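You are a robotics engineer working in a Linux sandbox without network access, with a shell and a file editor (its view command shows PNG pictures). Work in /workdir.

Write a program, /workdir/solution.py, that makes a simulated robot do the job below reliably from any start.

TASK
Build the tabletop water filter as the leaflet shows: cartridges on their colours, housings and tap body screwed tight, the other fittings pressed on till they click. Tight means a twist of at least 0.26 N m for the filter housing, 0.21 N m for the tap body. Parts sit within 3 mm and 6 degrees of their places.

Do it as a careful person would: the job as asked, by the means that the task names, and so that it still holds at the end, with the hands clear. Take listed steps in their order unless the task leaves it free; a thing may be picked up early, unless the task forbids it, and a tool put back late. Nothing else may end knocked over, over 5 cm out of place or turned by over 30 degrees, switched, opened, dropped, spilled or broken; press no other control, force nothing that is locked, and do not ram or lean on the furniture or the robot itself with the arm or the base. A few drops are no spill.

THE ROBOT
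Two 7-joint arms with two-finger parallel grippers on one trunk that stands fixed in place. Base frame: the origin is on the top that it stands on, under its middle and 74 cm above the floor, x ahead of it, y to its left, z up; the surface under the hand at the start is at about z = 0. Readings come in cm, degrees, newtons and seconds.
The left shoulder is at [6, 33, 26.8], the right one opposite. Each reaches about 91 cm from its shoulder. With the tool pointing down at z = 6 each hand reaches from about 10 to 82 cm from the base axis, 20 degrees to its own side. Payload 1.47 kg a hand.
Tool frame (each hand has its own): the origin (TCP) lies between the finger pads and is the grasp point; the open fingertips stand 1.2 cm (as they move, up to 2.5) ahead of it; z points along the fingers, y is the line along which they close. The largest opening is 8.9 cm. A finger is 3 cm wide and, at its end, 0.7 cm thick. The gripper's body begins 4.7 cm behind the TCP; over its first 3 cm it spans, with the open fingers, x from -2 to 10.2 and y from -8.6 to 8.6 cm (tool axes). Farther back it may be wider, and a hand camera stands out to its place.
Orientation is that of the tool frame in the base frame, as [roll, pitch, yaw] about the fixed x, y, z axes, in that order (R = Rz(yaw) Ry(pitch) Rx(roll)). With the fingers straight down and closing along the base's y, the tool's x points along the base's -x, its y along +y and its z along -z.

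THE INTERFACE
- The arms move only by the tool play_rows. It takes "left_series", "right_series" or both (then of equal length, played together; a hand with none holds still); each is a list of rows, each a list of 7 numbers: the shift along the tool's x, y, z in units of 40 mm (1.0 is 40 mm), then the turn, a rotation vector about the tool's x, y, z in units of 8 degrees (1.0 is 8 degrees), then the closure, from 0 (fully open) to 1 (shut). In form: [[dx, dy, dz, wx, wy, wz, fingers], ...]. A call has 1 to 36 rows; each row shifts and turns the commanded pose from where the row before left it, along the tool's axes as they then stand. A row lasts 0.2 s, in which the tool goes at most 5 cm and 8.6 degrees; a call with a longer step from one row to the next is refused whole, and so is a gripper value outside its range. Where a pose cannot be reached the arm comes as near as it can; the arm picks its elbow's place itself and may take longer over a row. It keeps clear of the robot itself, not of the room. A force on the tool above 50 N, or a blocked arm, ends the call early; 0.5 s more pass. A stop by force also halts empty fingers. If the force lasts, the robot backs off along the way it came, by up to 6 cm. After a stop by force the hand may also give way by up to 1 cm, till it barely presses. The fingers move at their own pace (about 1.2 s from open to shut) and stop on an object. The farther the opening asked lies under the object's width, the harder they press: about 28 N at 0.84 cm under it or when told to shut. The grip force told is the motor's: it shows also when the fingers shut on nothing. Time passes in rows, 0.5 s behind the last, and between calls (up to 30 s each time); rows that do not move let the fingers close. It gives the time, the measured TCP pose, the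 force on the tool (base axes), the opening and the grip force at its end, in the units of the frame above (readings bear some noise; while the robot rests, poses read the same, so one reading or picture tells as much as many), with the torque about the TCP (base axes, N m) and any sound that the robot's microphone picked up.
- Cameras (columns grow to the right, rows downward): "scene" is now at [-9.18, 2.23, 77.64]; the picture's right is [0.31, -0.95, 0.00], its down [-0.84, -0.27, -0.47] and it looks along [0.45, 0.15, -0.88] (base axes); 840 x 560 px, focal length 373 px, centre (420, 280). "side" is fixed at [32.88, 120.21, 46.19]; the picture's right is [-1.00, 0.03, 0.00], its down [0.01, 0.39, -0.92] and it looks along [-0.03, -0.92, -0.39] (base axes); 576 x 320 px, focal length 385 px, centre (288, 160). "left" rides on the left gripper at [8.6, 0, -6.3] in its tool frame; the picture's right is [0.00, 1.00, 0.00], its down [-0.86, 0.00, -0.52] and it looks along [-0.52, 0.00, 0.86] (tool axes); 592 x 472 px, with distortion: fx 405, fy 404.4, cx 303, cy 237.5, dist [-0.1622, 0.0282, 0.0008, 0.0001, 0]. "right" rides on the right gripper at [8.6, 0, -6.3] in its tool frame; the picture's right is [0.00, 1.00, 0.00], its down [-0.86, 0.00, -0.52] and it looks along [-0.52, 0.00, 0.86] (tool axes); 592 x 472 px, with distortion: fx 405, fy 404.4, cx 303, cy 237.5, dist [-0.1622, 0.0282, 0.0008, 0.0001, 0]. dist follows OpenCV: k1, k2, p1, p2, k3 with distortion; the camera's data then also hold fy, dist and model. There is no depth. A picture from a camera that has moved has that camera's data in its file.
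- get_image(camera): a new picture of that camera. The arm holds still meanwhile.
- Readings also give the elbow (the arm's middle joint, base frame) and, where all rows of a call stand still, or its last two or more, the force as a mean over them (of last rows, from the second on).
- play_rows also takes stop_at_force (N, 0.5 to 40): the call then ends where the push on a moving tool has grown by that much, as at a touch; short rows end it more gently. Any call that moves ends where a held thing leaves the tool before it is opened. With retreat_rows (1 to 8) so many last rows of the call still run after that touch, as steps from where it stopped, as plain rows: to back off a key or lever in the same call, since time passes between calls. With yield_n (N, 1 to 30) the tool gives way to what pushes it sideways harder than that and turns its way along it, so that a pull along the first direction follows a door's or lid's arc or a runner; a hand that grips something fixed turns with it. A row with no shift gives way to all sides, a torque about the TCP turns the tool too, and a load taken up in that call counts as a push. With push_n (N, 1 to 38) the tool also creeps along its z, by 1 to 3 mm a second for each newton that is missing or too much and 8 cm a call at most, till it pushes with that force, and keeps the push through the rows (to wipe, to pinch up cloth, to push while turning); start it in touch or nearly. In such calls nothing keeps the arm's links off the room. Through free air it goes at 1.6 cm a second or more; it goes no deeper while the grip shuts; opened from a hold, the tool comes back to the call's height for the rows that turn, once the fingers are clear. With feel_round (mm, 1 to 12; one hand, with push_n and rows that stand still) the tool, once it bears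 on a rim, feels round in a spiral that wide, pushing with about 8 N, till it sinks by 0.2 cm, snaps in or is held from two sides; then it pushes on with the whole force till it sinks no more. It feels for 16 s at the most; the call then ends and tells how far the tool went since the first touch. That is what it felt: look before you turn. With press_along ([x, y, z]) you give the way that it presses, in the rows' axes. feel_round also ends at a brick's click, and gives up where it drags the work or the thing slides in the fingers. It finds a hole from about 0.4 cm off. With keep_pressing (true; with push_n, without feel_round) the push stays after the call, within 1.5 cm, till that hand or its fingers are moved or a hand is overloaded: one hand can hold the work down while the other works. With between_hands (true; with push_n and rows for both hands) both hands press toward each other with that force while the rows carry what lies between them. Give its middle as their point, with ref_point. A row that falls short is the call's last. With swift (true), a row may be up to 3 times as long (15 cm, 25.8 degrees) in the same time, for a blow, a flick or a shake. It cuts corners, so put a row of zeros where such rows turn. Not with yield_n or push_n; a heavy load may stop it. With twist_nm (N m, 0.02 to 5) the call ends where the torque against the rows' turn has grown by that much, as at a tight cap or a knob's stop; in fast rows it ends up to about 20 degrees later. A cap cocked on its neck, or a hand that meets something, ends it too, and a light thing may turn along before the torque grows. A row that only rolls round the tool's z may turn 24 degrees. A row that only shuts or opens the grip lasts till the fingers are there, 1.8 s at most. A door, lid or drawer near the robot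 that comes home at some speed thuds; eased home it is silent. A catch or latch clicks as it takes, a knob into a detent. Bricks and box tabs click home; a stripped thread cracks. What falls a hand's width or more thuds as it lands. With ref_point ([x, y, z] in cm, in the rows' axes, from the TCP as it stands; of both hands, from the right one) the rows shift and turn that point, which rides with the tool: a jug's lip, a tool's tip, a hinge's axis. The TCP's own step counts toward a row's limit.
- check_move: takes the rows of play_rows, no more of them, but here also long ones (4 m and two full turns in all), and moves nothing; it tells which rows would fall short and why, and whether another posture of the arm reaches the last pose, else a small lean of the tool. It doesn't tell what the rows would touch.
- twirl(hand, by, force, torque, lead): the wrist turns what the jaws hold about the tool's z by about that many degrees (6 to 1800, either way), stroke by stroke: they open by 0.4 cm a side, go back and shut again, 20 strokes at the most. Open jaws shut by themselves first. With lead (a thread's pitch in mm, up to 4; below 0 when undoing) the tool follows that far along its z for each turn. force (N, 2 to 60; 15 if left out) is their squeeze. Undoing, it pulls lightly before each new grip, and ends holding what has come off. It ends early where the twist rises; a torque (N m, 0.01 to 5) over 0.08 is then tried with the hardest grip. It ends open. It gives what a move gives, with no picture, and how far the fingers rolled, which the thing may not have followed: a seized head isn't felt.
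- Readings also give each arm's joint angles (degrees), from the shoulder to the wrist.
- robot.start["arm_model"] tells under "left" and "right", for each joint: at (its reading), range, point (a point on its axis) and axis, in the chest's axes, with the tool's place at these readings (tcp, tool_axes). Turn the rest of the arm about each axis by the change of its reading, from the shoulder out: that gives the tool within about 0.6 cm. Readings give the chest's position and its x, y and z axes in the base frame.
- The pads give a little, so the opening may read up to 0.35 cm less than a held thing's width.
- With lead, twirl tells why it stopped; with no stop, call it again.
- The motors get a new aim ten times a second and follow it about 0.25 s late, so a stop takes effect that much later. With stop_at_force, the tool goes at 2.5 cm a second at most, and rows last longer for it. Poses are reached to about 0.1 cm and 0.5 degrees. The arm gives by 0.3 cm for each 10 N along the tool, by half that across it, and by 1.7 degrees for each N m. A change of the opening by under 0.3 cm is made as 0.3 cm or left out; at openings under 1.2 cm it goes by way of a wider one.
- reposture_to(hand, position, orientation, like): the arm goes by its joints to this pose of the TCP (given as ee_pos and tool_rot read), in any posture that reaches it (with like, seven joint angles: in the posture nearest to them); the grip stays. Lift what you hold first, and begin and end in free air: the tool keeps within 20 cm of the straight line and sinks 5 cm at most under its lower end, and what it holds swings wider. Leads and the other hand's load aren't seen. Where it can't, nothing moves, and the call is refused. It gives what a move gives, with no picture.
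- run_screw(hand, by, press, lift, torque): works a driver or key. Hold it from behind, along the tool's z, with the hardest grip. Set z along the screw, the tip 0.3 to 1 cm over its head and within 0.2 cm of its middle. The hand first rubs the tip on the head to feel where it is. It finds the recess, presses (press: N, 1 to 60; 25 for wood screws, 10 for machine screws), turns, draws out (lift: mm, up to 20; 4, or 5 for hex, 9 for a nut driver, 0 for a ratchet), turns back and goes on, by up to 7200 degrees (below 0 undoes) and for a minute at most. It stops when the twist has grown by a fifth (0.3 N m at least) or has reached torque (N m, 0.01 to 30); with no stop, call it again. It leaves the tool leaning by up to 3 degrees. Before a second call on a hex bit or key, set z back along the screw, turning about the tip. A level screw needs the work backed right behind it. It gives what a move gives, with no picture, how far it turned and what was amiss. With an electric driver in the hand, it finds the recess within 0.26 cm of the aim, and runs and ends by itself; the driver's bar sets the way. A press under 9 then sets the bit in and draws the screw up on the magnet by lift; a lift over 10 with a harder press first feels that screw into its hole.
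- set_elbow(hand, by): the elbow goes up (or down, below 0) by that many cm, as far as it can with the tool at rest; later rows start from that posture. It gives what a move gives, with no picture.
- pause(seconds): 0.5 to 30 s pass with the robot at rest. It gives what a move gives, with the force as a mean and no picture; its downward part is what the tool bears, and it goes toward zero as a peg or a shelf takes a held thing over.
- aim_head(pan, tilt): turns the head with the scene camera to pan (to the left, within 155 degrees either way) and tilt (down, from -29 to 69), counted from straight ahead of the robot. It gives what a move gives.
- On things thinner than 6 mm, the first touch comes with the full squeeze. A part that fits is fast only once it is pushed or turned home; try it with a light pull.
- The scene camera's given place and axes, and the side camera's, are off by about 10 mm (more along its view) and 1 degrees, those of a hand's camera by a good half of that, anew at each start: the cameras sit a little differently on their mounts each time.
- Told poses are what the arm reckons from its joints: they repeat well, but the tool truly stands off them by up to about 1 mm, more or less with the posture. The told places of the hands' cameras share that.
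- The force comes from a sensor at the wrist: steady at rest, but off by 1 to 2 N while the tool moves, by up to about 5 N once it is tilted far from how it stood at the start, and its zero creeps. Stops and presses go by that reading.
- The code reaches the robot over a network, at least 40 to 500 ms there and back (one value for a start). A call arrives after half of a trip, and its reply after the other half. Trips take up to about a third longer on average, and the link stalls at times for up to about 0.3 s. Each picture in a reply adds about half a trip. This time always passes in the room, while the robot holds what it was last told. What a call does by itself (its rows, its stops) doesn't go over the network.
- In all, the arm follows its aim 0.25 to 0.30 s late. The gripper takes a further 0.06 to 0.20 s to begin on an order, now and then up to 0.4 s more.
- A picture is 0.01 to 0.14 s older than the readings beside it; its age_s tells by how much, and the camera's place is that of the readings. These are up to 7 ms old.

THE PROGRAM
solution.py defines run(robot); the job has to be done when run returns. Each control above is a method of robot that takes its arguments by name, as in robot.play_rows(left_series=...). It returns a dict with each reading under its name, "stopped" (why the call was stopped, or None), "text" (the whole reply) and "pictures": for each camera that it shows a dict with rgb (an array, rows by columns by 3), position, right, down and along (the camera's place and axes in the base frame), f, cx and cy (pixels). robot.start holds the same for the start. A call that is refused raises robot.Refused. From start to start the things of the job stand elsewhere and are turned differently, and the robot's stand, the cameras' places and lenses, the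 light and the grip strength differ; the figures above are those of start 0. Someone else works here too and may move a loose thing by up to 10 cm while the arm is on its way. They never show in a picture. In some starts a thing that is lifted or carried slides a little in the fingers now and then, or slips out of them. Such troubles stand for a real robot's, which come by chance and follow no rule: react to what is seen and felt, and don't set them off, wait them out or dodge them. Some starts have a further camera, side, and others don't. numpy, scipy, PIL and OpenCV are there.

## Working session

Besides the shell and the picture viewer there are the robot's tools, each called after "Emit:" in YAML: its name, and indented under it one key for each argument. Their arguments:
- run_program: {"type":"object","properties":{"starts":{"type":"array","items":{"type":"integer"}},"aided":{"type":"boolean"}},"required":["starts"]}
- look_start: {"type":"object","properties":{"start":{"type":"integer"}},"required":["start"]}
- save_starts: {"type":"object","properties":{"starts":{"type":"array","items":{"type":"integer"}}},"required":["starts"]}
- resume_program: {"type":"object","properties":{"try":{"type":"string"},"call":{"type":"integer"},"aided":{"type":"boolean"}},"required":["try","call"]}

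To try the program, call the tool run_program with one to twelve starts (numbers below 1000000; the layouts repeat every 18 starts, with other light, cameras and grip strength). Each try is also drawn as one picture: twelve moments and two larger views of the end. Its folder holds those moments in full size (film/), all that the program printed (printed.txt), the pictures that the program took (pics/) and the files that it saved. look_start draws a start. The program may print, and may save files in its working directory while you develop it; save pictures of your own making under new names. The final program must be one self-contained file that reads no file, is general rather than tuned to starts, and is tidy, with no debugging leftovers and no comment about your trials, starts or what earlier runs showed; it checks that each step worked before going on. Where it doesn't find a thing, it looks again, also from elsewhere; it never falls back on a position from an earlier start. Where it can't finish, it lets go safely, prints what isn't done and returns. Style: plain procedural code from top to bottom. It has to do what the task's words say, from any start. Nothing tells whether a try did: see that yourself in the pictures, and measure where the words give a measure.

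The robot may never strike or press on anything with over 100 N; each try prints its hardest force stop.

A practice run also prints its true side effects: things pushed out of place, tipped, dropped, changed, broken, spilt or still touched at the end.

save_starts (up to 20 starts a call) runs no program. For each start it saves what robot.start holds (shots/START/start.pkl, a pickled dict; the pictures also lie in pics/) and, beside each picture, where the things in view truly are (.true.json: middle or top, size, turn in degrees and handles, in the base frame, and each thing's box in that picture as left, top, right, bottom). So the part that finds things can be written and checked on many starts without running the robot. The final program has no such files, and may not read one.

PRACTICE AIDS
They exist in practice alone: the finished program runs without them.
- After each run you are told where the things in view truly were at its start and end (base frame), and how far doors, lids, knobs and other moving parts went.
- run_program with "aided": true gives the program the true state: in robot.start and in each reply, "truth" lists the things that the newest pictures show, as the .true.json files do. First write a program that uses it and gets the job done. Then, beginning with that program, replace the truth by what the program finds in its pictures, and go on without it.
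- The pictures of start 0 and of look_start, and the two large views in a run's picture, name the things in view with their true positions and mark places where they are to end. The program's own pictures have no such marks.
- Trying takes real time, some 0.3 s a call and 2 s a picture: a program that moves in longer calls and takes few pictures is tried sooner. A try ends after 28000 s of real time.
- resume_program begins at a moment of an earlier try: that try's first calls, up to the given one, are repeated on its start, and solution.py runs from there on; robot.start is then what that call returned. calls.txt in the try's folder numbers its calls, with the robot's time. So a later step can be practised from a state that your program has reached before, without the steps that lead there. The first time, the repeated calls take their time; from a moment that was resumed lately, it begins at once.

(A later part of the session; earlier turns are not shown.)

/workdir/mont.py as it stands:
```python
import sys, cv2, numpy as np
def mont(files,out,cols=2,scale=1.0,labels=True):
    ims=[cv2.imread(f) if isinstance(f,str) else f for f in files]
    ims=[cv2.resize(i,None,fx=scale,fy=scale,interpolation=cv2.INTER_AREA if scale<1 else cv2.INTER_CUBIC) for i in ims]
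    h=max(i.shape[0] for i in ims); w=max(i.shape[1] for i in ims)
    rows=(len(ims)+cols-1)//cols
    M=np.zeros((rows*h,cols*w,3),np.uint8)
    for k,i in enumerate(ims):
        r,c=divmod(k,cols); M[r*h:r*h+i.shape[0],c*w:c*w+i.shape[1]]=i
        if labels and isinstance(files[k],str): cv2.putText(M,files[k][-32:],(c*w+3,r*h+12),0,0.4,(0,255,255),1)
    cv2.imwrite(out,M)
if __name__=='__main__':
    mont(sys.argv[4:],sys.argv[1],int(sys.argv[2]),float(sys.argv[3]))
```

```bash
cd /workdir && cat src/90_job.py | grep -v "note("
```

```text
# ---------------------------------------------------------------- the job

def on_deck(at, height=0.0):
    return shift(*at, DECK + height)


STEPS = ([("ring", on_deck(at)) for at in SOCKETS.values()]
         + [(colour + " cartridge", on_deck(at)) for colour, at in SOCKETS.items()]
         + [("housing", on_deck(at, 0.45)) for at in SOCKETS.values()]
         + [("tap washer", on_deck(STUD)), ("drip well", on_deck(WELL_FRAME)), ("mineral cartridge", on_deck(STUBS["pink"])),
            ("drip grid", on_deck(WELL_FRAME, 0.35)), ("tap body", on_deck(STUD, 0.6)),
            ("flow knob", on_deck(STUBS["blue"])), ("orange elbow", on_deck(STUBS["orange"])),
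            ("red elbow", on_deck(STUBS["red"])), ("gauge", on_deck(STUBS["grey"])), ("spout", on_deck(STUD, 5.6))])


def loose(kind):
    return [thing for thing in S["things"] if thing["kind"] == kind and not thing.get("mounted")]


def neighbours(things):
    """The other loose things that lie close to one of these, the nearest first."""
    apart = [(np.linalg.norm((middle(SHAPES[thing["kind"]], thing["pose"]) - middle(SHAPES[kind], other["pose"]))[:2]),
              other) for thing in things for kind in COUNTS for other in loose(kind) if other is not thing]
    return [other for distance, other in sorted(apart, key=lambda pair: pair[0]) if distance < 12]


def choose(kind, goal, banned):
    """A loose thing of the kind and its next move, if need be after a new search; or a neighbour's; or no move."""
    for anew in (False, True):
        if anew:
            doubtful = loose(kind)
            S["things"] = [thing for thing in S["things"] if not any(thing is other for other in doubtful)]
            seek(kind, middle(SHAPES[kind], doubtful[0]["pose"]) if doubtful else None)
        astray = [thing for thing in loose(kind) if np.linalg.norm((thing["pose"] - goal)[:2, 3]) < 4]
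        candidates = astray or sorted(loose(kind), key=lambda thing: not upright(thing["pose"]))
        for bans, thing in product((banned, [])[:1 + bool(banned)], candidates):
            way = plan(thing, goal, bans)
            if way:
                return thing, way
    for thing in neighbours(loose(kind)):
        way = plan(thing, S["base"]["pose"] @ dict(STEPS)[thing["kind"]], banned, (1, 2))
        if way:
            return thing, way
    if not loose(kind):
        raise Trouble("no %s was found" % kind)
    return loose(kind)[0], None


def free_hand(thing, way):
    """Leaves the hand empty and clear, with what it held standing at a free spot."""
    hand, kind = way["hand"], thing["kind"]
    if S[hand]["load"] is None:
        if opening(hand) < way["width"] + 0.4:
            set_grip(hand, way["width"] + 2 * way["gap"])
        return rise(hand, np.clip(lacking_height(tool(hand), tool_points(hand), map_room(S["things"]), 0), 0, 12))
    if not comes_free(thing, way):
        return
    rise(hand, 10 if kind == "housing" and way["final"] else 3)
    way["grasp"], rest = inverse(S[hand]["held"]), way["goal"]
    rest = shift(*-middle(SHAPES[kind], rest)[:2], -lowest(kind, rest)) @ rest
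    for S["margin"] in MARGINS[:2]:
        asides = islice(ways_aside(kind, rest, way, hand, tool(hand)[:3, 3] * (1, 1, 0), S["room"]), 0, 20, 2)
        for aside in sorted(asides, key=lambda other: np.linalg.norm((other["goal"] - way["goal"])[:2, 3]) < 4):
            with suppress(Trouble):
                return set_down(thing, aside, 2.3)
    raise Trouble("there is no free spot for it")


def move(thing, way, banned):
    """Makes one move of a thing. If that fails, the hand is freed and the hold is not tried again."""
    places = [(way["hand"], thing["pose"] @ way["grasp"])]
    try:
        take(thing, way)
        places.append((way["hand"], way["goal"] @ way["grasp"]))
        if DECK in supports(thing["kind"], thing["pose"][:3, 3]) and not comes_free(thing, way):
            return
        if way["final"]:
            fit(thing, way)
        else:
            set_down(thing, way)
    except Trouble as trouble:
        print("Trying anew, because %s." % trouble)
        banned += places
        free_hand(thing, way)


def mount(kind, place):
    """Puts a thing of the kind in its place on the base, by way of free spots where it has to be gripped anew."""
    banned, S["searches"] = [], 0
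    for _ in range(12):
        thing, way = choose(kind, S["base"]["pose"] @ place, banned)
        S["room"] = map_room(S["things"])
        try:
            if way:
                move(thing, way, banned)
            else:
                drag(thing)
        except Moved:
            continue
        except Lost as trouble:
            print("Looking for the %s, because %s." % (thing["kind"], trouble))
            hand = S["busy"]
            last = thing["pose"] if S[hand]["load"] is None else tool(hand) @ S[hand]["held"]
            S["things"], S[hand]["load"] = others_than(thing), None
            seek(thing["kind"], middle(SHAPES[thing["kind"]], last))
        if thing.get("mounted"):
            return
    raise Trouble("it did not go on in many tries")


def withdraw():
    """Sets down whatever is still held, and takes both arms out of the way."""
    for hand in sorted(HANDS, key=lambda hand: hand != S["busy"]):
        with suppress(Trouble, Lost, Halt):
            if S[hand]["load"] is not None:
                lower(hand, raised(tool(hand), -tool(hand)[2, 3]), 4, 0)
                S[hand]["load"] = None
                set_grip(hand, opening(hand) + 0.8)
                rise(hand, 10)
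            S["room"] = map_room(S["things"])
            park(hand)


def run(robot):
    S.clear()
    S.update(robot=robot, reading=robot.start, views=[], fine={}, things=[], heard="", busy=None, bumps=0)
    learn_arms(robot.start)
    steps = list(STEPS)
    try:
        survey()
        while steps:
            mount(*steps[0])
            steps.pop(0)
    except (Trouble, Lost, Halt) as trouble:
        print("Stopped, because %s. Not done: %s." % (trouble, ", ".join(kind for kind, _ in steps)))
    withdraw()
```

```bash
cd /workdir && cat src/50_see.py src/60_find.py | grep -v "note("
```

```text
# ---------------------------------------------------------------- seeing

WIDTH, HEIGHT = 720, 560  # of a picture without its distortion
MOUNT = np.array([[0, -0.8558, -0.5173, 8.62], [1, 0, 0, 0], [0, -0.5173, 0.8558, -6.35], [0, 0, 0, 1]])

COLOURS = {  # hue, saturation, its spread along and across, brightness, its spread as a logarithm
    "red": (1, 0.62, 0.16, 0.06, 0.50, 0.6), "orange": (24, 0.80, 0.10, 0.05, 0.58, 0.6),
    "yellow": (43, 0.78, 0.14, 0.06, 0.52, 0.7), "green": (141, 0.54, 0.14, 0.07, 0.35, 0.8),
    "blue": (220, 0.65, 0.14, 0.06, 0.42, 0.8), "pink": (-21, 0.44, 0.09, 0.05, 0.52, 0.6),
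    "wood": (31, 0.46, 0.10, 0.04, 0.48, 0.5), "tray": (214, 0.14, 0.045, 0.035, 0.32, 0.4),
    "black": (20, 0.05, 0.14, 0.10, 0.12, 0.55), "grey": (20, 0.01, 0.06, 0.04, 0.33, 0.35),
    "white": (30, 0.04, 0.08, 0.05, 0.74, 0.28)}
WOOD = (1.3, 1.0, 0.685)  # red, green and blue of the table in white light
CONTRAST = {"black": -1, "hole": -1, "finger": -1, "white": 1, "rim": 1}  # darker or lighter than what is beside it


def colour_shares(pixels):
    """For pixels (..., 3), the chance of each of COLOURS (..., 11)."""
    red, green, blue = np.moveaxis(np.asarray(pixels, np.float32), -1, 0)[..., None]
    value = np.maximum(np.maximum(red, green), blue) + 3
    a, b = (red - (green + blue) / 2) / value, (green - blue) * 0.866 / value
    stretch = (value - 3 - np.minimum(np.minimum(red, green), blue)) / value / (np.hypot(a, b) + 1e-6)
    a, b = a * stretch, b * stretch
    hue, saturation, along, across, light, spread = np.array(list(COLOURS.values()), np.float32).T
    cos, sin = np.cos(np.radians(hue)), np.sin(np.radians(hue))
    miss = (((a * cos + b * sin - saturation) / along) ** 2 + ((b * cos - a * sin) / across) ** 2
            + ((np.log(value / 255) - np.log(light)) / spread) ** 2)
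    chance = (1 + miss / 8) ** -4
    return chance / (chance.sum(axis=-1, keepdims=True) + 0.02)


def make_view(hand, picture):
    lens = np.array([[picture["f"], 0, picture["cx"]], [0, picture["fy"], picture["cy"]], [0, 0, 1]])
    pinhole = np.array([[picture["f"], 0, WIDTH / 2], [0, picture["f"], HEIGHT / 2], [0, 0, 1]])
    x, y = cv2.initUndistortRectifyMap(lens, np.array(picture["dist"]), None, pinhole, (WIDTH, HEIGHT), cv2.CV_32FC1)
    rows, columns = picture["rgb"].shape[:2]
    image = cv2.GaussianBlur(cv2.remap(picture["rgb"], x, y, cv2.INTER_CUBIC, borderMode=cv2.BORDER_REPLICATE), (0, 0), 0.6)
    eye = shift(*picture["position"])
    eye[:3, :3] = Rotation.from_matrix(np.array([picture["right"], picture["down"], picture["along"]]).T).as_matrix()
    return {"hand": hand, "told": eye @ inverse(MOUNT), "read": read_pose(hand), "opening": opening(hand),
            "focal": picture["f"], "image": image, "filled": (x > 3) & (x < columns - 4) & (y > 3) & (y < rows - 4)}


def look(hand):
    view = make_view(hand, S["robot"].get_image(camera=hand)["pictures"][hand])
    S["views"] = S["views"][-19:] + [view]
    S["fine"][hand] = tool_of(view)
    return view


def tool_of(view):
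    """The tool's pose at a picture: the camera's told place is finer than the reading, but has a steady bias."""
    bias = S[view["hand"]]["bias"]
    pose = bias @ view["told"]
    pose[:3, 3] = view["told"][:3, 3] + bias[:3, 3]
    return pose


def camera(view):
    return tool_of(view) @ S[view["hand"]]["mount"]


def before(view, pose):
    """The pose in the camera's own frame."""
    return inverse(camera(view)) @ pose


def project(view, seen, points):
    """The pixels of a thing's points, given the thing's pose in the camera's frame."""
    points = carry(seen, points)
    return points[..., :2] / np.maximum(points[..., 2:], 0.5) * view["focal"] + (WIDTH / 2, HEIGHT / 2)


def on_level(view, pixels, height):
    """Where the pixels' rays meet a level plane."""
    eye = camera(view)
    rays = np.c_[(pixels - (WIDTH / 2, HEIGHT / 2)) / view["focal"], np.ones(len(pixels))] @ eye[:3, :3].T
    return eye[:3, 3] + rays * ((height - eye[2, 3]) / np.minimum(rays[:, 2:], -1e-3))


def pick(image, pixels):
    spots = np.round(pixels).astype(int)
    return image[np.clip(spots[..., 1], 0, image.shape[0] - 1), np.clip(spots[..., 0], 0, image.shape[1] - 1)]


def middle(form, pose):
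    return carry(pose, form["middle"])


def in_sight(view, form, pose):
    seen = before(view, pose)
    depth = middle(form, seen)[2]
    off = np.abs(project(view, seen, form["middle"]) - (WIDTH / 2, HEIGHT / 2)) - (WIDTH / 2, HEIGHT / 2)
    return depth > 2 and off.max() < form["radius"] * view["focal"] / depth


def paint(mask, view, form, seen, value):
    pixels = np.clip(project(view, seen, form["points"]), -3000, 3000).astype(np.int32)
    for first, last in form["spans"]:
        cv2.fillConvexPoly(mask, cv2.convexHull(pixels[first:last]), value)


def open_part(view, hiders=(), fingers=True):
    """The pixels that show neither the fingers nor any of the hiders (shape, pose)."""
    hidden = np.zeros((HEIGHT, WIDTH), np.uint8)
    if fingers:
        paint(hidden, view, finger_shape(view["opening"]), inverse(S[view["hand"]]["mount"]), 1)
        hidden = cv2.dilate(hidden, np.ones((S[view["hand"]]["finger margin"],) * 2, np.uint8))
    for form, pose in hiders:
        if in_sight(view, form, pose):
            paint(hidden, view, form, before(view, pose), 1)
    return view["filled"] & (cv2.dilate(hidden, np.ones((5, 5), np.uint8)) == 0)


def outline(view, form, seen, most=300):
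    """Points on a shape's visible edges, their outward normals in the picture and the colours inside of them."""
    pixels = np.clip(project(view, seen, form["points"]), -3000, 3000).astype(np.float32)
    eye, start, run = inverse(seen)[:3, 3], form["cores"][:, 0], form["cores"][:, 1] - form["cores"][:, 0]
    part = np.clip(((eye - start) * run).sum(axis=1) / ((run ** 2).sum(axis=1) + 1e-9), 0.002, 0.998)
    distance = np.linalg.norm(start + part[:, None] * run - eye, axis=1)
    labels, sides = np.zeros((HEIGHT, WIDTH), np.uint8), []
    for k in np.argsort(-distance):
        first, last = form["spans"][k]
        hull = cv2.convexHull(pixels[first:last], returnPoints=False).ravel() + first
        cv2.fillConvexPoly(labels, (pixels[hull] * 16).astype(np.int32), int(k + 1), shift=4)
        sides.append((hull, np.append(hull[1:], hull[0]), np.full(len(hull), k)))
    tail, head, solid = np.hstack(sides)
    step = pixels[head] - pixels[tail]
    length = np.linalg.norm(step, axis=1) + 1e-6
    total = np.cumsum(length)
    along = np.arange(0, total[-1], max(1.5, total[-1] / 12 / most))
    side = np.searchsorted(total, along)
    part = (1 - (total[side] - along) / length[side])[:, None]
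    normals = step[side, ::-1] * (1, -1) / length[side, None]
    spots, solid = pixels[tail[side]] + part * step[side], solid[side]
    colours = np.array([""] + form["colours"])
    inner, outer = pick(labels, spots - 1.4 * normals), pick(labels, spots + 1.8 * normals)
    keep = np.flatnonzero((inner == solid + 1) & (colours[inner] != colours[outer]) & (colours[inner] != "deck")
                          & (np.r_[np.inf, distance][outer] > distance[solid]) & pick(view["filled"], spots))
    keep = keep[np.linspace(0, len(keep) - 1, min(most, len(keep))).astype(int)]
    points = form["points"][tail[side]] * (1 - part) + form["points"][head[side]] * part
    return points[keep], normals[keep], colours[inner[keep]]


def edges(view, spots, normals, colours, reach):
    """Along each normal: where edges lie and how well each suits the colour inside of it."""
    steps = np.arange(-reach - 2, reach + 2.5)
    lines = (spots[:, None] + steps[:, None] * normals[:, None]).astype(np.float32)
    beside = (normals[:, None, ::-1] * (0.8, -0.8)).astype(np.float32)
    samples = sum(cv2.remap(view["image"], lines + k * beside, None, cv2.INTER_LINEAR).astype(np.float32)
                  for k in (-1, 1)) * (0.5 / S[view["hand"]]["white"])
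    slope = np.linalg.norm(samples[:, 2:] - samples[:, :-2], axis=2)
    left, peak, right = slope[:, :-2], slope[:, 1:-1], slope[:, 2:]
    offsets = steps[2:-2] + np.clip(0.5 * (left - right) / np.minimum(left - 2 * peak + right, -1e-6), -0.5, 0.5)
    light = samples.mean(axis=2)
    sharp = (peak / (light[:, 2:-2] + 30) / 0.16) ** 2
    contrast = np.array([CONTRAST.get(colour, 0) for colour in colours])[:, None]
    suits = np.where(contrast * (light[:, :-4] - light[:, 4:]) < 0, 0.1, 1.0)
    for k, colour in enumerate(list(COLOURS)[:6]):
        rows = colours == colour
        if rows.any():
            share = colour_shares(samples[rows])[..., k]
            suits[rows] = np.clip(0.25 + 2 * (share[:, :-4] - share[:, 4:]), 0.1, 1)
    return offsets, ((peak >= left) & (peak > right)) * suits * sharp / (1 + sharp)


def align(items, slack, reaches):
    """Finds the changes that lay shapes on the pictures' edges.

    An item is (view, mask, shape, a function from the changes to the shape's pose in the camera's frame).
    Returns the changes, their spread, and for each item how many points were seen and how many lie on an edge.
    """
    change, stiffness = np.zeros(len(slack)), np.diag(np.asarray(slack, float) ** -2)
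    spread, tally = np.array(slack, float), np.zeros((len(items), 2))
    for reach in reaches:
        found = []
        for k, (view, mask, form, seen) in enumerate(items):
            points, normals, colours = outline(view, form, seen(change), 500 if form["radius"] > 10 else 250)
            spots = project(view, seen(change), points)
            keep = pick(mask, spots)
            if keep.sum() > 5:
                points, normals, spots = points[keep], normals[keep], spots[keep]
                moves = [((project(view, seen(change + 1e-3 * step), points) - spots) * normals).sum(axis=1) / 1e-3
                         for step in np.eye(len(slack))]
                found.append((np.array(moves).T, *edges(view, spots, normals, colours[keep], reach), np.full(len(spots), k)))
        if not found:
            break
        moves, offsets, strengths, owner = (np.concatenate(column) for column in zip(*found))
        step = np.zeros(len(slack))
        for blur in np.geomspace(reach * 0.6, max(0.7, reach * 0.2), 7):
            pull = strengths * np.exp(-0.5 * ((offsets - (moves @ step)[:, None]) / blur) ** 2)
            total = pull.sum(axis=1)
            weighted = moves.T * (total / (total + 0.2) / blur ** 2 / 8)
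            aim = (pull * offsets).sum(axis=1) / (total + 1e-9)
            step = np.linalg.solve(weighted @ moves + stiffness, weighted @ aim - stiffness @ change)
        change = change + step
        spread = np.sqrt(np.diag(np.linalg.inv(weighted @ moves + stiffness)))
        support = (strengths * np.exp(-0.5 * (offsets - (moves @ step)[:, None]) ** 2 / 1.2 ** 2)).max(axis=1)
        tally = np.array([np.bincount(owner, weights, len(items)) for weights in (None, support)]).T
    return change, spread, tally


def refine(sights, form, pose, axes, slack, reaches=(8, 4, 2)):
    """Fits one thing to the (view, mask) sights; slack is its freedom along and about the given axes.

    Returns the pose, the share of its outline that lies on edges, and the spread of the result.
    """
    def changed(change):
        return nudged(axes, change) @ inverse(axes) @ pose

    items = [(view, mask, form, lambda change, back=inverse(camera(view)): back @ changed(change)) for view, mask in sights]
    change, spread, tally = align(items, slack, reaches)
    return changed(change), tally[:, 1].sum() / (tally[:, 0].sum() + 15), spread


def learn_cast(hand, views, spots, colour):
    """Finds the colour cast of a hand's camera from spots of a known colour, if enough of them are well exposed."""
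    pixels = np.vstack([pick(view["image"], shown[pick(open_part(view), shown)]) + 1.0
                        for view in views for shown in [project(view, before(view, np.eye(4)), spots)]])
    casts = pixels / pixels[:, 1:2] / colour
    good = (np.abs(np.log(casts / S[hand]["white"])).max(axis=1) < 0.25) & (pixels.max(axis=1) < 245)
    if good.sum() > 30:
        S[hand]["white"] = np.median(casts[good], axis=0).astype(np.float32)
        for view in views:
            view.pop("shares", None)


def mount_by_fingers(views):
    """A first guess of the camera's mount, from where the fingers show; they alone are dark in all pictures."""
    plain = {**views[-1], "image": np.max([view["image"] for view in views], axis=0)}
    form, guesses, across = finger_shape(plain["opening"]), [], np.linspace(-1.2, 1.2, 5)
    for offset in product(across, across, (-1.5, 0, 1.5)):
        def seen(change, start=MOUNT @ shift(*offset)):
            return inverse(nudged(np.eye(4), change) @ start)

        change, _, tally = align([(plain, plain["filled"], form, seen)], [1] * 3 + [0.01] * 3, (30, 15, 8, 4))
        guesses.append((tally[0, 1] / (tally[0, 0] + 15), inverse(seen(change))))
    return max(guesses, key=lambda guess: guess[0])[1]


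def fit_mount(views, mount, base, slack, reaches):
    """Fits the camera's mount and the base together; returns both, and the quality of the base's fit."""
    def changed(change):
        return nudged(np.eye(4), change[:6]) @ mount

    bases = [(view, open_part(view), SHAPES["base"],
              lambda change, pose=tool_of(view): inverse(pose @ changed(change)) @ nudged(base, change[6:]))
             for view in views if in_sight(view, SHAPES["base"], base)]
    fingers = [(view, view["filled"], finger_shape(view["opening"]), lambda change: inverse(changed(change)))
               for view in views[-4:]]
    change, _, tally = align(bases + fingers, slack, reaches)
    return changed(change), nudged(base, change[6:]), tally[:len(bases), 1].sum() / (tally[:len(bases), 0].sum() + 15)


def calibrate(hand, views, base):
    """Finds how the camera sits on the hand from pictures of the fingers and of the base; returns the base's pose."""
    S[hand]["bias"] = nudged(np.eye(4), np.median(
        [np.r_[view["read"][:3, 3] - view["told"][:3, 3], turn_vector(view["read"] @ inverse(view["told"]))]
         for view in views], axis=0))
    guess, fits = mount_by_fingers(views), []
    for offset in sorted(product((0, -1.2, 1.2, -2.4, 2.4), repeat=2), key=np.linalg.norm):
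        *rough, _ = fit_mount(views, guess, shift(*offset, 0) @ base,
                              [0.3, 0.3, 0.3, 1, 1, 0.01, 0.8, 0.8, 0.05, 0.05, 0.05, 3], (22, 14, 10, 8, 6))
        fits.append(fit_mount(views, *rough, [0.3, 0.3, 0.3, 1, 1, 0.6, 0.3, 0.3, 0.05, 0.05, 0.05, 1], (6, 4, 4, 2, 2)))
        if fits[-1][2] > 0.57:
            break
    S[hand]["mount"], base, _ = max(fits, key=lambda fit: fit[2])
    S[hand]["finger margin"] = 9
    return base

# ---------------------------------------------------------------- finding things

def resting(kind, tilt, spin=0):
    """A thing's rest on the ground, spun about its own axis and then tipped over toward +x."""
    pose = turn((0, 1, 0), tilt) @ turn(UP, spin)
    return shift(*-middle(SHAPES[kind], pose)[:2], -lowest(kind, pose)) @ pose


def lowest(kind, pose):
    return carry(pose, SHAPES[kind]["points"])[:, 2].min()


STANDING, LYING, ELBOW_LYING = [(0, 0)], [(90, 0)], [(90, 6), (90, 174)]
LOOKS = {  # a telling colour, where on the thing it is, the size of that patch, and the rests as tilt and spin
    "base": ("green", (*SOCKETS["green"], TOP), 1.2, STANDING),
    "housing": ("blue", (0, 0, 9), 1.5, STANDING + LYING),
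    "green cartridge": ("green", (0, 0, 8.6), 1.0, STANDING + LYING),
    "yellow cartridge": ("yellow", (0, 0, 8.6), 1.0, STANDING + LYING),
    "mineral cartridge": ("pink", (0, 0, 7.4), 0.8, STANDING + LYING),
    "ring": ("red", (0, 0, 0.2), 2.1, STANDING),
    "red elbow": ("red", (0, 0, 2), 0.7, STANDING + ELBOW_LYING),
    "orange elbow": ("orange", (0, 0, 2), 0.7, STANDING + ELBOW_LYING),
    "flow knob": ("blue", (0, 0, 1.8), 0.8, STANDING),
    "gauge": ("white", (0, 0, 3.4), 1.0, STANDING),
    "drip grid": ("black", (0, 0, 1.4), 1.5, STANDING),
    "black cartridge": ("black", (0, 0, 7), 1.2, STANDING + LYING),
    "tap washer": ("black", (0, 0, 0.5), 1.0, STANDING),
    "tap body": ("yellow", (0, 0, 5.7), 0.4, STANDING + LYING),
    "drip well": ("grey", (0, 0, 1.0), 2.0, STANDING),
    "spout": ("black", (6.7, 0, 5.6), 0.5, [(93, 91), (93, -91)]),
}
FALLEN = {  # the same for further rests that a fall may leave
    "housing": ("blue", (0, 0, 0.7), 1.5, [(180, 0)]),
    "mineral cartridge": ("pink", (0, 0, 1), 0.8, [(180, 0)]),
    "flow knob": ("blue", (0, 0, 1.1), 0.8, LYING + [(180, 0)]),
    "gauge": ("yellow", (0, 0, 0.8), 0.5, LYING + [(58, 0), (180, 0)]),
    "red elbow": ("red", (0, 0, 1), 0.7, [(180, 0)]),
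    "orange elbow": ("orange", (0, 0, 1), 0.7, [(180, 0)]),
}
GROUNDS = {"ring": 1.0, "tap washer": 1.0, "base": 0.0}  # first guesses of the height at which things rest
FLAT = {"base", "ring tray", "peg tray"}  # other things stand on these
ROUND = {"housing", "green cartridge", "yellow cartridge", "black cartridge", "mineral cartridge", "ring",
         "flow knob", "gauge", "tap washer", "tap body"}


def upright(pose):
    return pose[2, 2] > 0.9


def share_map(view, colour):
    """The chance of a colour all over the picture, at half its size."""
    if "shares" not in view:
        small = cv2.resize(view["image"], (WIDTH // 2, HEIGHT // 2), interpolation=cv2.INTER_AREA)
        small = np.minimum(small / S[view["hand"]]["white"], 255).astype(int) // 4
        codes, where = np.unique(small @ (4096, 64, 1), return_inverse=True)
        table = colour_shares(np.stack([codes // 4096, codes // 64 % 64, codes % 64], axis=1) * 4 + 2)
        view["shares"] = (table * 255).astype(np.uint8), where.reshape(small.shape[:2]).astype(np.uint16)
    table, where = view["shares"]
    return table[where, list(COLOURS).index(colour)] / np.float32(255)


def hiders(view, kind, pose, things):
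    """Those of the things that are nearer to the camera than this one."""
    eye = camera(view)[:3, 3]
    distance = np.linalg.norm(middle(SHAPES[kind], pose) - eye)
    return [(SHAPES[thing["kind"]], thing["pose"]) for thing in things if thing["kind"] not in FLAT
            and (kind in FLAT or np.linalg.norm(middle(SHAPES[thing["kind"]], thing["pose"]) - eye) < distance)]


def edge_maps(view, low, high):
    """For a window of the picture: the strength of its edges in eight directions."""
    window = view["image"][low[1]:high[1], low[0]:high[0]].astype(np.float32)
    dx, dy = (cv2.Sobel(window, -1, *order, scale=0.25) for order in ((1, 0), (0, 1)))
    xx, xy, yy = ((a * b).sum(axis=2) for a, b in ((dx, dx), (dx, dy), (dy, dy)))
    sharp = (xx + yy) / ((window.mean(axis=2) + 30) * 0.16) ** 2
    strength = sharp / (1 + sharp)
    return np.array([cv2.dilate(strength * ((c * c * xx + 2 * c * s * xy + s * s * yy) / (xx + yy + 1e-3)) ** 6, None)
                     for c, s, _ in map(heading, np.arange(8) * 22.5)], np.float32)


def slide(view, mask, form, poses, reach):
    """Slides each pose's outline over the picture by up to reach pixels; returns the best score and pose of each."""
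    outlines = []
    for pose in poses:
        points, normals, colours = outline(view, form, before(view, pose), 110)
        outlines.append((project(view, before(view, pose), points), normals, colours))
    every = np.vstack([spots for spots, _, _ in outlines])
    if len(every) < 20:
        return []
    low, high = (every.min(axis=0) - reach - 6).astype(int), (every.max(axis=0) + reach + 7).astype(int)
    inner_low, inner_high = np.maximum(low, 0), np.minimum(high, (WIDTH, HEIGHT))
    window = np.s_[inner_low[1]:inner_high[1], inner_low[0]:inner_high[0]]
    border = [(inner_low[k] - low[k], high[k] - inner_high[k]) for k in (1, 0)]
    strengths = np.pad(edge_maps(view, inner_low, inner_high) * mask[window], [(0, 0)] + border)
    shown = np.pad(mask[window], border).ravel()
    names = [colour for colour in set(form["colours"]) if colour in COLOURS]
    shares = np.array([np.pad(cv2.resize(share_map(view, colour), (WIDTH, HEIGHT))[window], border) for colour in names]
                      + [np.full(strengths.shape[1:], 0.4, np.float32)]).ravel()
    stride, size, wide = max(2, int(reach / 14)), shown.size, strengths.shape[2]
    moves = np.stack(np.meshgrid(*[np.arange(-int(reach), int(reach) + 1, stride)] * 2), axis=-1).reshape(-1, 2)
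    results = []
    for pose, (spots, normals, colours) in zip(poses, outlines):
        on, inside = ((np.round(spots - low - k * normals).astype(int) @ (1, wide))[:, None] + moves @ (1, wide)
                      for k in (0, 2))
        direction = np.round(np.arctan2(normals[:, 1], normals[:, 0]) * 8 / np.pi).astype(int) % 8
        layer = np.array([names.index(colour) if colour in names else len(names) for colour in colours], int)
        suits = np.minimum(0.15 + 1.5 * shares[inside + size * layer[:, None]], 1)
        scores = (strengths.ravel()[on + size * direction[:, None]] * suits).sum(axis=0) / (
            0.7 * shown[on].sum(axis=0) + 0.3 * len(spots) + 5)
        centre = middle(form, pose)
        pixel = project(view, before(view, pose), form["middle"]) + moves[scores.argmax()]
        results.append((scores.max(), shift(*(on_level(view, pixel[None], centre[2])[0] - centre)) @ pose))
    return results


def settle(kind, pose, views, others, reaches=(6, 3, 2), rise=0.5, lean=0.3):
    """Fits a resting thing to all views that show it; returns its pose, the fit's quality and its spread."""
    form = SHAPES[kind]
    sights = [(view, open_part(view, hiders(view, kind, pose, others))) for view in views if in_sight(view, form, pose)]
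    return refine(sights, form, pose, shift(*middle(form, pose)), [1, 1, rise, lean, lean, 10], reaches)


def best_variant(kind, pose, views, others, reaches=(6, 3, 2), rise=0.5, lean=0.3):
    """Fits a thing, also in those poses that are easily mistaken for this one; returns the best quality and pose."""
    variants, centre = [pose], shift(*middle(SHAPES[kind], pose))
    if kind == "drip grid" or kind in ROUND and not upright(pose):
        variants.append(centre @ turn(UP, 180) @ inverse(centre) @ pose)
    if kind.endswith("elbow") and not upright(pose):
        variants += [pose @ turn(UP, roll) for roll in (-25, 25)]
    if kind == "drip grid":
        variants += [variant @ shift(slot, 0, 0) for variant in variants for slot in (-0.68, 0.68)]
    fits = [settle(kind, variant, views, others, reaches, rise, lean) for variant in variants]
    pose, quality, _ = max(fits, key=lambda fit: fit[1] * (1.03 if fit is fits[0] else 1))
    return quality, pose


def patches(colour, size, view, mask):
    """Where the picture shows patches of a colour of about that size: (strength, pixel) pairs."""
    blur = size * view["focal"] / 2 / (camera(view)[2, 3] * 1.1)
    share = cv2.GaussianBlur(share_map(view, colour) * mask[::2, ::2], (0, 0), blur)
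    span = 2 * int(blur) + 3
    rows, columns = np.nonzero((share >= cv2.dilate(share, np.ones((span, span), np.uint8))) & (share > 0.025))
    return [(share[row, column], np.array([column, row]) * 2.0) for row, column in zip(rows, columns)]


def search(kind, looks, views, others, count=1, deck=False):
    """Looks for things of a kind that are not among the others, with deck also on the base: (quality, pose) pairs."""
    form, (colour, key, size, rests) = SHAPES[kind], looks
    known = [(SHAPES["marks" if deck and thing["kind"] == "base" else thing["kind"]], thing["pose"])
             for thing in others if thing["kind"] not in TRAYS]
    leads = []
    for view in views:
        for strength, pixel in patches(colour, size, view, open_part(view, known)):
            if any(on_ground(S["table"], on_level(view, pixel[None], height)[0]) for height in (1, key[2])):
                leads.append((strength / (1 + np.linalg.norm(pixel - (WIDTH / 2, HEIGHT / 2)) / 600), view, pixel))
    found, heights = [], height_map(others)
    for _, view, pixel in sorted(leads, key=lambda lead: -lead[0])[:14 * count * (1 + deck)]:
        sure = [{"kind": kind, "pose": pose} for quality, pose in found if quality > 0.55]
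        if len(sure) >= count:
            break
        if not pick(open_part(view, [(form, thing["pose"]) for thing in sure], False), pixel):
            continue
        results = []
        for (tilt, spin), ground in product(rests, [GROUNDS.get(kind, 0.25), DECK][:1 + deck]):
            step = 360 if kind in ROUND and tilt % 180 == 0 else 6 if kind == "base" else 12
            poses = [placed(0, 0, ground, yaw) @ resting(kind, tilt, spin) for yaw in range(0, 360, step)]
            spot = on_level(view, pixel[None], carry(poses[0], np.array(key))[2])[0]
            if ground < DECK or DECK in supports(kind, spot):
                poses = [shift(*(spot - carry(pose, np.array(key)))) @ pose for pose in poses]
                reach = (1.2 + 1.2 * size) * view["focal"] / np.linalg.norm(spot - camera(view)[:3, 3])
                mask = open_part(view, hiders(view, kind, poses[0], others + sure))
                results += sorted(slide(view, mask, form, poses, reach), key=lambda result: -result[0])[:2]
        for score, pose in sorted(results, key=lambda result: -result[0])[:3]:
            if score > 0.22:
                pose = settle(kind, pose, [view], others + sure, (5, 3), 0.01)[0]
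                quality, pose = best_variant(kind, pose, views, others + sure, lean=6 if deck else 0.3)
                if on_ground(S["table"], middle(form, pose)):
                    sunk = np.mean(heights[cells(carry(pose, form["points"]))] > lowest(kind, pose) + 1)
                    found.append((quality * (0.7 if deck and sunk > 0.2 else 1), pose))
        found = best_apart(form, found)
    return found[:count + deck]


def tumbled(kind, pose, views, others):
    """The quality and pose of a thing that may lean on something in any way, about where the given pose puts it."""
    form, centre, starts = SHAPES[kind], middle(SHAPES[kind], pose), []
    poses = [placed(*centre[:2], supports(kind, centre)[0], yaw) @ resting(kind, tilt, spin)
             for tilt in range(18, 170 if kind in FALLEN or kind in ("tap body", "spout") else 91, 18)
             for yaw in np.arange(0, 360, 20 / np.sin(np.radians(tilt)))
             for spin in range(0, 360, 360 if kind in ROUND else 30)]
    sights = [(view, open_part(view, hiders(view, kind, pose, others)), view["focal"] / middle(form, before(view, pose))[2])
              for view in views if in_sight(view, form, pose)]
    sights.sort(key=lambda sight:
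                -sight[2] * pick(sight[1], project(sight[0], before(sight[0], pose), form["points"])).mean() ** 2)
    for view, mask, scale in sights[:2]:
        starts += sorted(slide(view, mask, form, poses, 1.3 * scale), key=lambda result: -result[0])[:7]
    fits = [settle(kind, start, views, others, (10, 6, 4, 2, 2), 0.5, 8) for _, start in starts]
    pose, quality, _ = max(fits, key=lambda fit: fit[1], default=(pose, 0, None))
    return quality / 1.1, pose


def best_apart(form, found):
    """The finds from best to worst, without those that overlap a better one."""
    kept = []
    for quality, pose in sorted(found, key=lambda find: -find[0]):
        if all(np.linalg.norm(middle(form, pose) - middle(form, other)) > 4.5 for _, other in kept):
            kept.append((quality, pose))
    return kept
```

```bash
cd /workdir && cat dv.py | head -60; cat lg.py | head -40; ls runs/023_start320/pics | grep png | tr '\n' ' '
```

```text
# dev helpers on top of core
from core import *
import core,lg,pickle,time
from mont import mont
np.set_printoptions(precision=2,suppress=True,linewidth=170)
def setup(L):
    S.clear(); S.update(reading=L[0][2],views=[],fine={}); learn_arms(L[0][2]); V=[]
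    for h,p,r,t in lg.pics(L):
        if h in HANDS: S['reading']=r; v=make_view(h,p); v['truth']=t; V.append(v)
    S['views']=V; return V
def overlay(view,things,size=480,margin=25,gamma=.8,crop=True,text=None):
    Q=[project(view,before(view,p),outline(view,f,before(view,p),500)[0]) for f,p in things]; Q=np.vstack(Q+[np.zeros((0,2))])
    if crop and len(Q): lo=np.maximum(Q.min(0)-margin,0).astype(int); hi=np.minimum(Q.max(0)+margin,(WIDTH,HEIGHT)).astype(int)
    else: lo,hi=np.array([0,0]),np.array([WIDTH,HEIGHT])
    zoom=size/max(hi-lo)
    im=cv2.resize((255*(view['image'][lo[1]:hi[1],lo[0]:hi[0],::-1]/255.)**gamma).astype(np.uint8),None,fx=zoom,fy=zoom,interpolation=cv2.INTER_CUBIC)
    for q in Q: cv2.circle(im,tuple(np.round(((q-lo+.5)*zoom-.5)*8).astype(int)),5,(0,255,0),-1,cv2.LINE_AA,3)
    im=cv2.rotate(im,cv2.ROTATE_180)
    if text: cv2.putText(im,text,(3,14),0,.5,(0,255,255),1,cv2.LINE_AA)
    return im
def tbase(L):
    t=[t for t in L[0][2]['truth'] if t['name']=='filter base'][0]; return placed(*t['centre'][:2],0,t['yaw'])
def six(p): return np.r_[p[:3,3],turn_vector(p)]
def setup6(st):
    L=lg.load(6,st); V=setup(L); b,c=pickle.load(open('/workdir/c6.pkl','rb'))[st]
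    for h in HANDS: S[h].update(c[h])
    S['things']=[{'kind':'base','pose':b}]; return L,V,b
def mapimg(H,scale=12):
    im=cv2.applyColorMap(np.clip(np.sqrt(np.maximum(H,0)/scale)*255,0,255).astype(np.uint8),cv2.COLORMAP_TURBO)
    return np.ascontiguousarray(im[160:560,200:860][::-1,::-1])
import glob
def state(run,st,k=0):
    """restores S from the k-th saved state; returns the log and all views"""
    L=lg.load(run,st); V=setup(L); S.update(pickle.load(open(sorted(glob.glob('/workdir/runs/%03d_start%d/state*.pkl'%(run,st)))[k],'rb')))
    n=[i for i,r in enumerate(L) if r[0]=='get_image' and r[1]['camera'] in HANDS]
    for v,i in zip(V,n): v['n']=i
    return L,V
import pickle,glob,numpy as np
def load(run,st=None):
    d=glob.glob(f'/workdir/runs/{run:03d}_start{"*" if st is None else st}')[0]
    f=open(d+'/log.pkl','rb'); out=[]
    while True:
        try: out.append(pickle.load(f))
        except Exception: break
    return out
def pics(L):
    """[(hand, picture, readings before, truth)]"""
    out=[]; rd=L[0][2]
    for n,kw,r,cpu in L[1:]:
        if isinstance(r,str): continue
        if n=='get_image': out.append((kw['camera'],r['pictures'][kw['camera']],rd,r.get('truth')))
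        elif 'left_ee_pos' in r: rd=r
    return out
000_left.png 000_right.png 000_scene.png 000_side.png 005_right.png 008_left.png 010_left.png 013_left.png 015_left.png 020_right.png 023_right.png 025_right.png 029_right.png 032_right.png 034_right.png 038_right.png 045_left.png 048_left.png 050_left.png 054_left.png 060_left.png 063_left.png 065_left.png 067_left.png 072_right.png 075_right.png 077_right.png 079_right.png 086_left.png 088_left.png 090_left.png 093_left.png 095_left.png 101_right.png 103_right.png 106_right.png 108_right.png 110_right.png 
```

```bash
cd /workdir && python3 -c "
from mont import mont
import glob
f=sorted(glob.glob('runs/023_start320/pics/*_left.png')+glob.glob('runs/023_start320/pics/*_right.png'))
print(len(f))
mont(f[2:18],'v/a.jpg',4,0.6)"
```

```text
36
```

View /workdir/v/a.jpg

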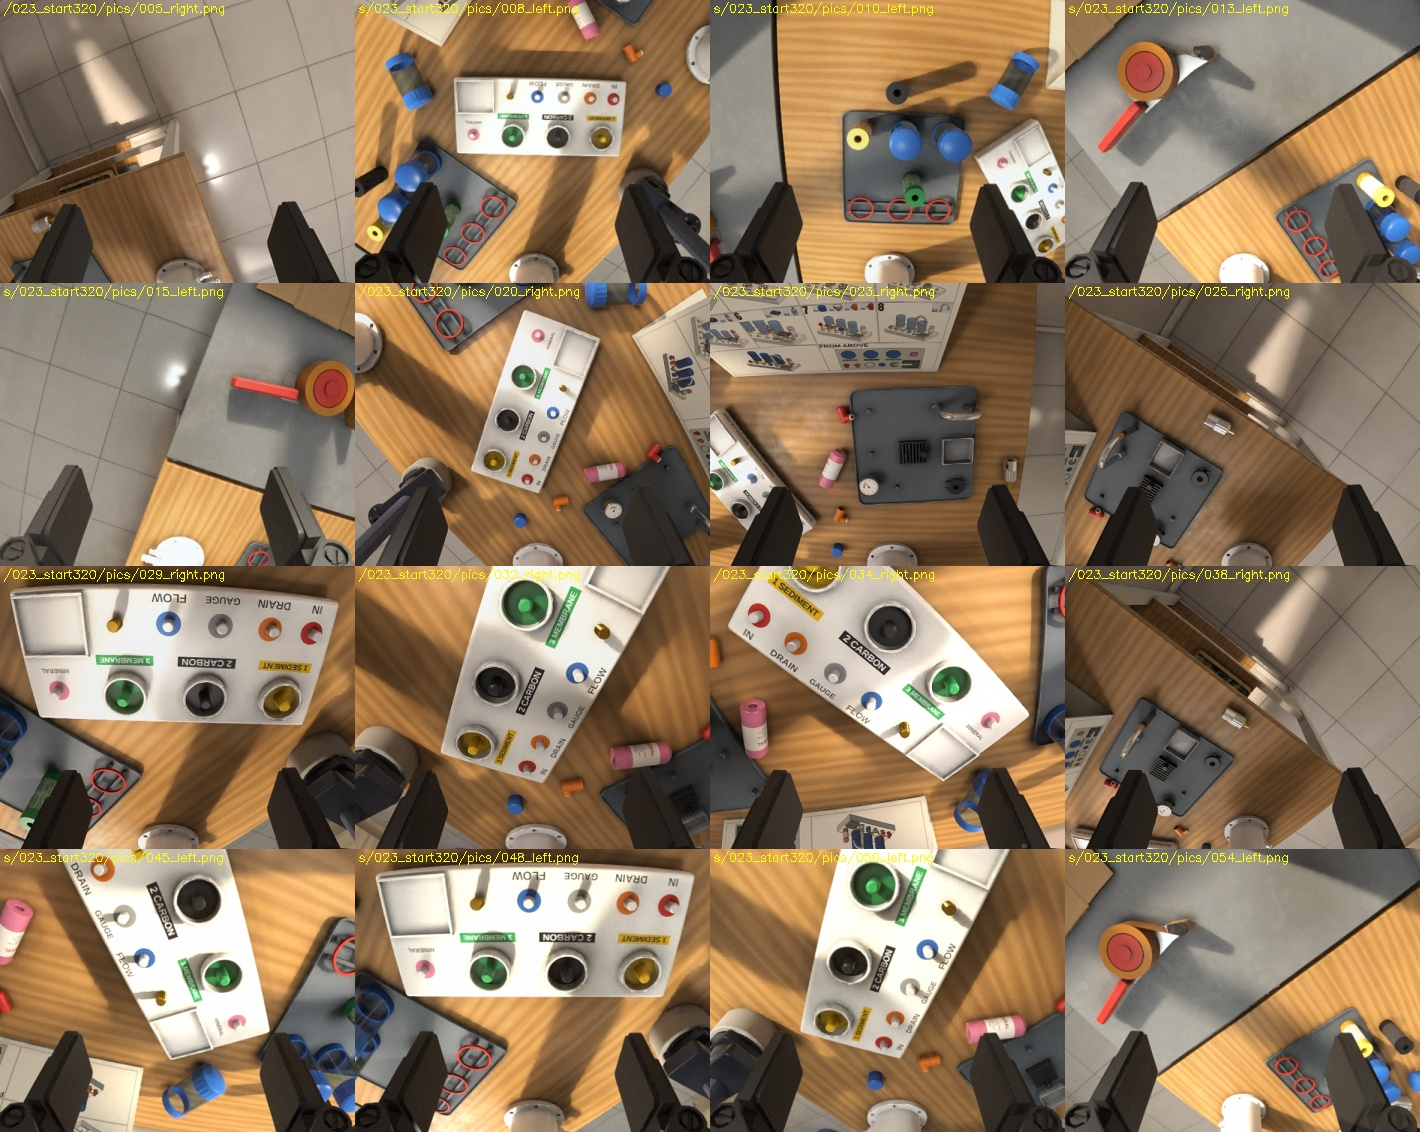

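```bash
cd /workdir && cat src/65_room.py | grep -v "note("; sed -n 1,60p src/20_arm.py | grep -v "note("; ls shots | head -30 | tr '\n' ' '
```

```text
# ---------------------------------------------------------------- the room

GROUND = np.stack([*np.meshgrid(*(MAP_CORNER[k] + CELL * (np.arange(0, MAP_SHAPE[k], 2) + 1) for k in (0, 1)),
                                indexing="ij"),
                   np.zeros((MAP_SHAPE[0] // 2, MAP_SHAPE[1] // 2))], axis=-1)  # the table's plane, every half cm
TRAYS = ("ring tray", "peg tray")
FEET = ((0, 0), (6, 33), (6, -33))


def ground_share(views, colour):
    """For each spot of GROUND: the chance that one of the views shows this colour there."""
    share = np.zeros(GROUND.shape[:2], np.float32)
    for view in views:
        seen = before(view, np.eye(4))
        pixels = project(view, seen, GROUND)
        shown = pick(open_part(view), pixels) & (carry(seen, GROUND)[..., 2] > 5)
        share = np.maximum(share, shown * pick(share_map(view, colour), pixels / 2))
    return share


def best_match(values, inside, around, allowed):
    """The spot of GROUND, and its score, where values are high within one pattern and low within the other."""
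    score = cv2.filter2D(values, -1, (inside / inside.sum() - around / around.sum()).astype(np.float32))
    score[~allowed] = -1
    return score.max(), GROUND[np.unravel_index(score.argmax(), score.shape)]


def learn_room(views, base):
    """Finds the table, the leaflet and the trays."""
    wood, grey = ground_share(views, "wood"), ground_share(views, "tray")
    x, y = GROUND[..., 0], GROUND[..., 1]
    _, labels, stats, _ = cv2.connectedComponentsWithStats(
        cv2.morphologyEx((wood > 0.7).astype(np.uint8), cv2.MORPH_OPEN, np.ones((5, 5), np.uint8)))
    top = labels == 1 + stats[1:, cv2.CC_STAT_AREA].argmax()
    rows, columns = np.flatnonzero(top.sum(axis=1) > 100), np.flatnonzero(top.sum(axis=0) > 40)
    near, far, right, left = x[rows[0], 0], x[rows[-1], 0], y[0, columns[0]], y[0, columns[-1]]
    beyond = np.max([near - x, x - far, right - y, y - left], axis=0)
    table = beyond < 0

    u, v = np.meshgrid(np.arange(-25, 25.1, 0.5), np.arange(-25, 25.1, 0.5), indexing="ij")
    foot = (u > 0) & (u < 16) & (np.abs(v) < 21)
    _, (front, centre, _) = best_match(1 - wood, foot, (u > -2) & (u < 16) & (np.abs(v) < 23) & ~foot, table & (x > 40))
    leaflet = (x > front - 0.3) & (np.abs(y - centre) < 21.4)
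    heights = np.where(leaflet, np.clip(0.6 + 1.45 * (x - front), 0, 29), 0)
    heights[(y > left + 10) | (y < right - 10)] = 15
    heights[x > max(far, front + 19) + 2] = 200
    feet = np.min([np.hypot(x - a, y - b) for a, b in FEET], axis=0) < 6.5
    heights[feet] = 1.5
    S["furniture"] = cv2.resize(heights.astype(np.float32), MAP_SHAPE[::-1], interpolation=cv2.INTER_NEAREST)
    S["table"], S["bare"] = (beyond < 3) & ~leaflet & ~feet, top & table

    for kind, side in zip(TRAYS, (1, -1)):
        finds = []
        for yaw in range(-20, 21, 4):
            (cos, sin, _), allowed = heading(yaw), table & (side * (y - base[1, 3]) > 15)
            size = np.maximum(np.abs(cos * u + sin * v), np.abs(cos * v - sin * u))
            score, spot = best_match(grey - wood, size < 12.6, (size > 12.7) & (size < 14.5), allowed)
            finds.append((score, placed(*spot, yaw - 90)))
        pose = settle(kind, max(finds, key=lambda find: find[0])[1], views, [], (12, 8, 4, 2), 0.01, 0.01)[0]
        S["things"].append({"kind": kind, "pose": pose})


def on_ground(mask, point):
    row, column = cells(point)
    return mask[row // 2, column // 2]


def stamp(heights, form, pose):
    """Raises the height map to hold a thing."""
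    points = carry(pose, form["points"])
    spots = ((points[:, 1::-1] - MAP_CORNER[::-1]) / CELL - 0.5)
    low = np.clip(spots.min(axis=0).astype(int) - 1, 0, None)
    window = heights[low[1]:int(spots[:, 1].max()) + 3, low[0]:int(spots[:, 0].max()) + 3]
    layers = []
    for first, last in form["spans"]:
        z = points[first:last, 2]
        levels = np.linspace(z.min(), z.max(), 2 if upright(pose) else 9)
        layers += [(top, spots[first:last][z >= bottom] - low) for bottom, top in zip(levels, levels[1:])]
    patch = np.zeros(window.shape, np.float32)
    for top, corners in sorted(layers, key=lambda layer: layer[0]):
        cv2.fillConvexPoly(patch, cv2.convexHull(np.round(corners * 16).astype(np.int32)), float(top), shift=4)
    np.maximum(window, patch, out=window)


def height_map(things):
    heights = S["furniture"].copy()
    for thing in things:
        stamp(heights, SHAPES[thing["kind"]], thing["pose"])
    return heights


def map_room(things):
    """The height map of the room with these things in it, as it is and with wider and wider margins."""
    heights = height_map(things)
    wide = widened(heights, 2)
    return {"exact": heights, "tight": widened(heights, 0.25), "near": widened(heights, 0.5),
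            "roomy": widened(heights, 1.0), "wide": wide, "widest": widened(wide, 3)}


def others_than(thing):
    return [other for other in S["things"] if other is not thing]


def supports(kind, point):
    """The heights at which a thing may rest above a point."""
    heights = [0.0]
    for thing in S["things"]:
        x, y, _ = np.abs(carry(inverse(thing["pose"]), point))
        if thing["kind"] in TRAYS and max(x, y) < 12.6:
            heights = [0.5, 1.2] if kind in ("ring", "tap washer") else [0.5]
        if thing["kind"] == "base" and x < 16.5 and y < 7.5:
            return [DECK]
    return heights


def at_rest(kind, pose):
    """A fitted pose made level, and set down on what is under it, where it is nearly so."""
    centre = middle(SHAPES[kind], pose)
    if abs(pose[2, 2]) > np.cos(np.radians(4)):
        level = turn(UP, bearing(pose[:3, 0])) @ turn((1, 0, 0), 0 if upright(pose) else 180)
    elif abs(pose[2, 2]) < 0.07 and kind in ROUND:
        level = turn(UP, bearing(pose[:3, 2])) @ turn((0, 1, 0), 90)
    else:
        level = pose
    pose = shift(*(centre - middle(SHAPES[kind], level))) @ level
    sink = min((lowest(kind, pose) - height for height in supports(kind, centre)), key=abs)
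    return raised(pose, -sink) if abs(sink) < 0.45 else pose

# ---------------------------------------------------------------- the robot's shape

def read_pose(hand):
    pose = shift(*S["reading"][hand + "_ee_pos"])
    pose[:3, :3] = Rotation.from_euler("xyz", S["reading"][hand + "_tool_rot"], degrees=True).as_matrix()
    return pose


def tool(hand):
    """The tool's pose: by the newest picture if nothing has moved since, or else as read."""
    return S["fine"][hand] if hand in S["fine"] else read_pose(hand)


def joints(hand):
    return np.array(S["reading"][hand + "_joint angles"], float)


def opening(hand):
    return S["reading"][hand + "_opening"]


def felt(hand):
    """The force and the torque on the tool, beyond what was read when it was last tared."""
    return np.r_[S["reading"][hand + "_contact_force"], S["reading"][hand + "_torque"]] - S[hand]["zero"]


def tare(hand):
    S[hand]["zero"] = S[hand]["zero"] + felt(hand)


def fingertip(width):
    """How far the fingertips stand ahead of the TCP at this opening."""
    return np.sqrt(5.5 ** 2 - (width / 2 - 0.9) ** 2) - 3.0


def learn_arms(start):
    for hand in HANDS:
        model = start["arm_model"][hand]
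        chest = np.array(start["chest position"], float)
        axes = np.array(model["axis"], float)
        axes /= np.linalg.norm(axes, axis=1)[:, None]
        rest = shift(*(model["tcp"] + chest))
        rest[:3, :3] = Rotation.from_matrix(np.array(model["tool_axes"]).T).as_matrix()
        cross = np.array([[[0, -z, y], [z, 0, -x], [-y, x, 0]] for x, y, z in axes])
        S[hand] = {"at": np.array(model["at"]), "range": np.array(model["range"]), "rest": rest,
                   "points": np.array(model["point"]) + chest, "axes": axes, "cross": cross,
                   "grip": FULL_OPEN, "load": None, "zero": np.zeros(6), "mount": MOUNT, "bias": np.eye(4),
                   "finger margin": 90, "white": np.ones(3, np.float32)}
    S["margin"] = MARGINS[0]
    choose_park(PARKS[0])


def forward(hand, angles):
    """The tool's pose and each joint's point and axis at these joint angles."""
    arm = S[hand]
    change = np.radians(angles - arm["at"])[:, None, None]
    turns = np.eye(3) + np.sin(change) * arm["cross"] + (1 - np.cos(change)) * (arm["cross"] @ arm["cross"])
    steps = np.zeros((7, 4, 4))
    steps[:, :3, :3], steps[:, 3, 3] = turns, 1
0 1 10 11 12 13 14 15 16 17 2 3 4 5 6 7 8 9 
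```

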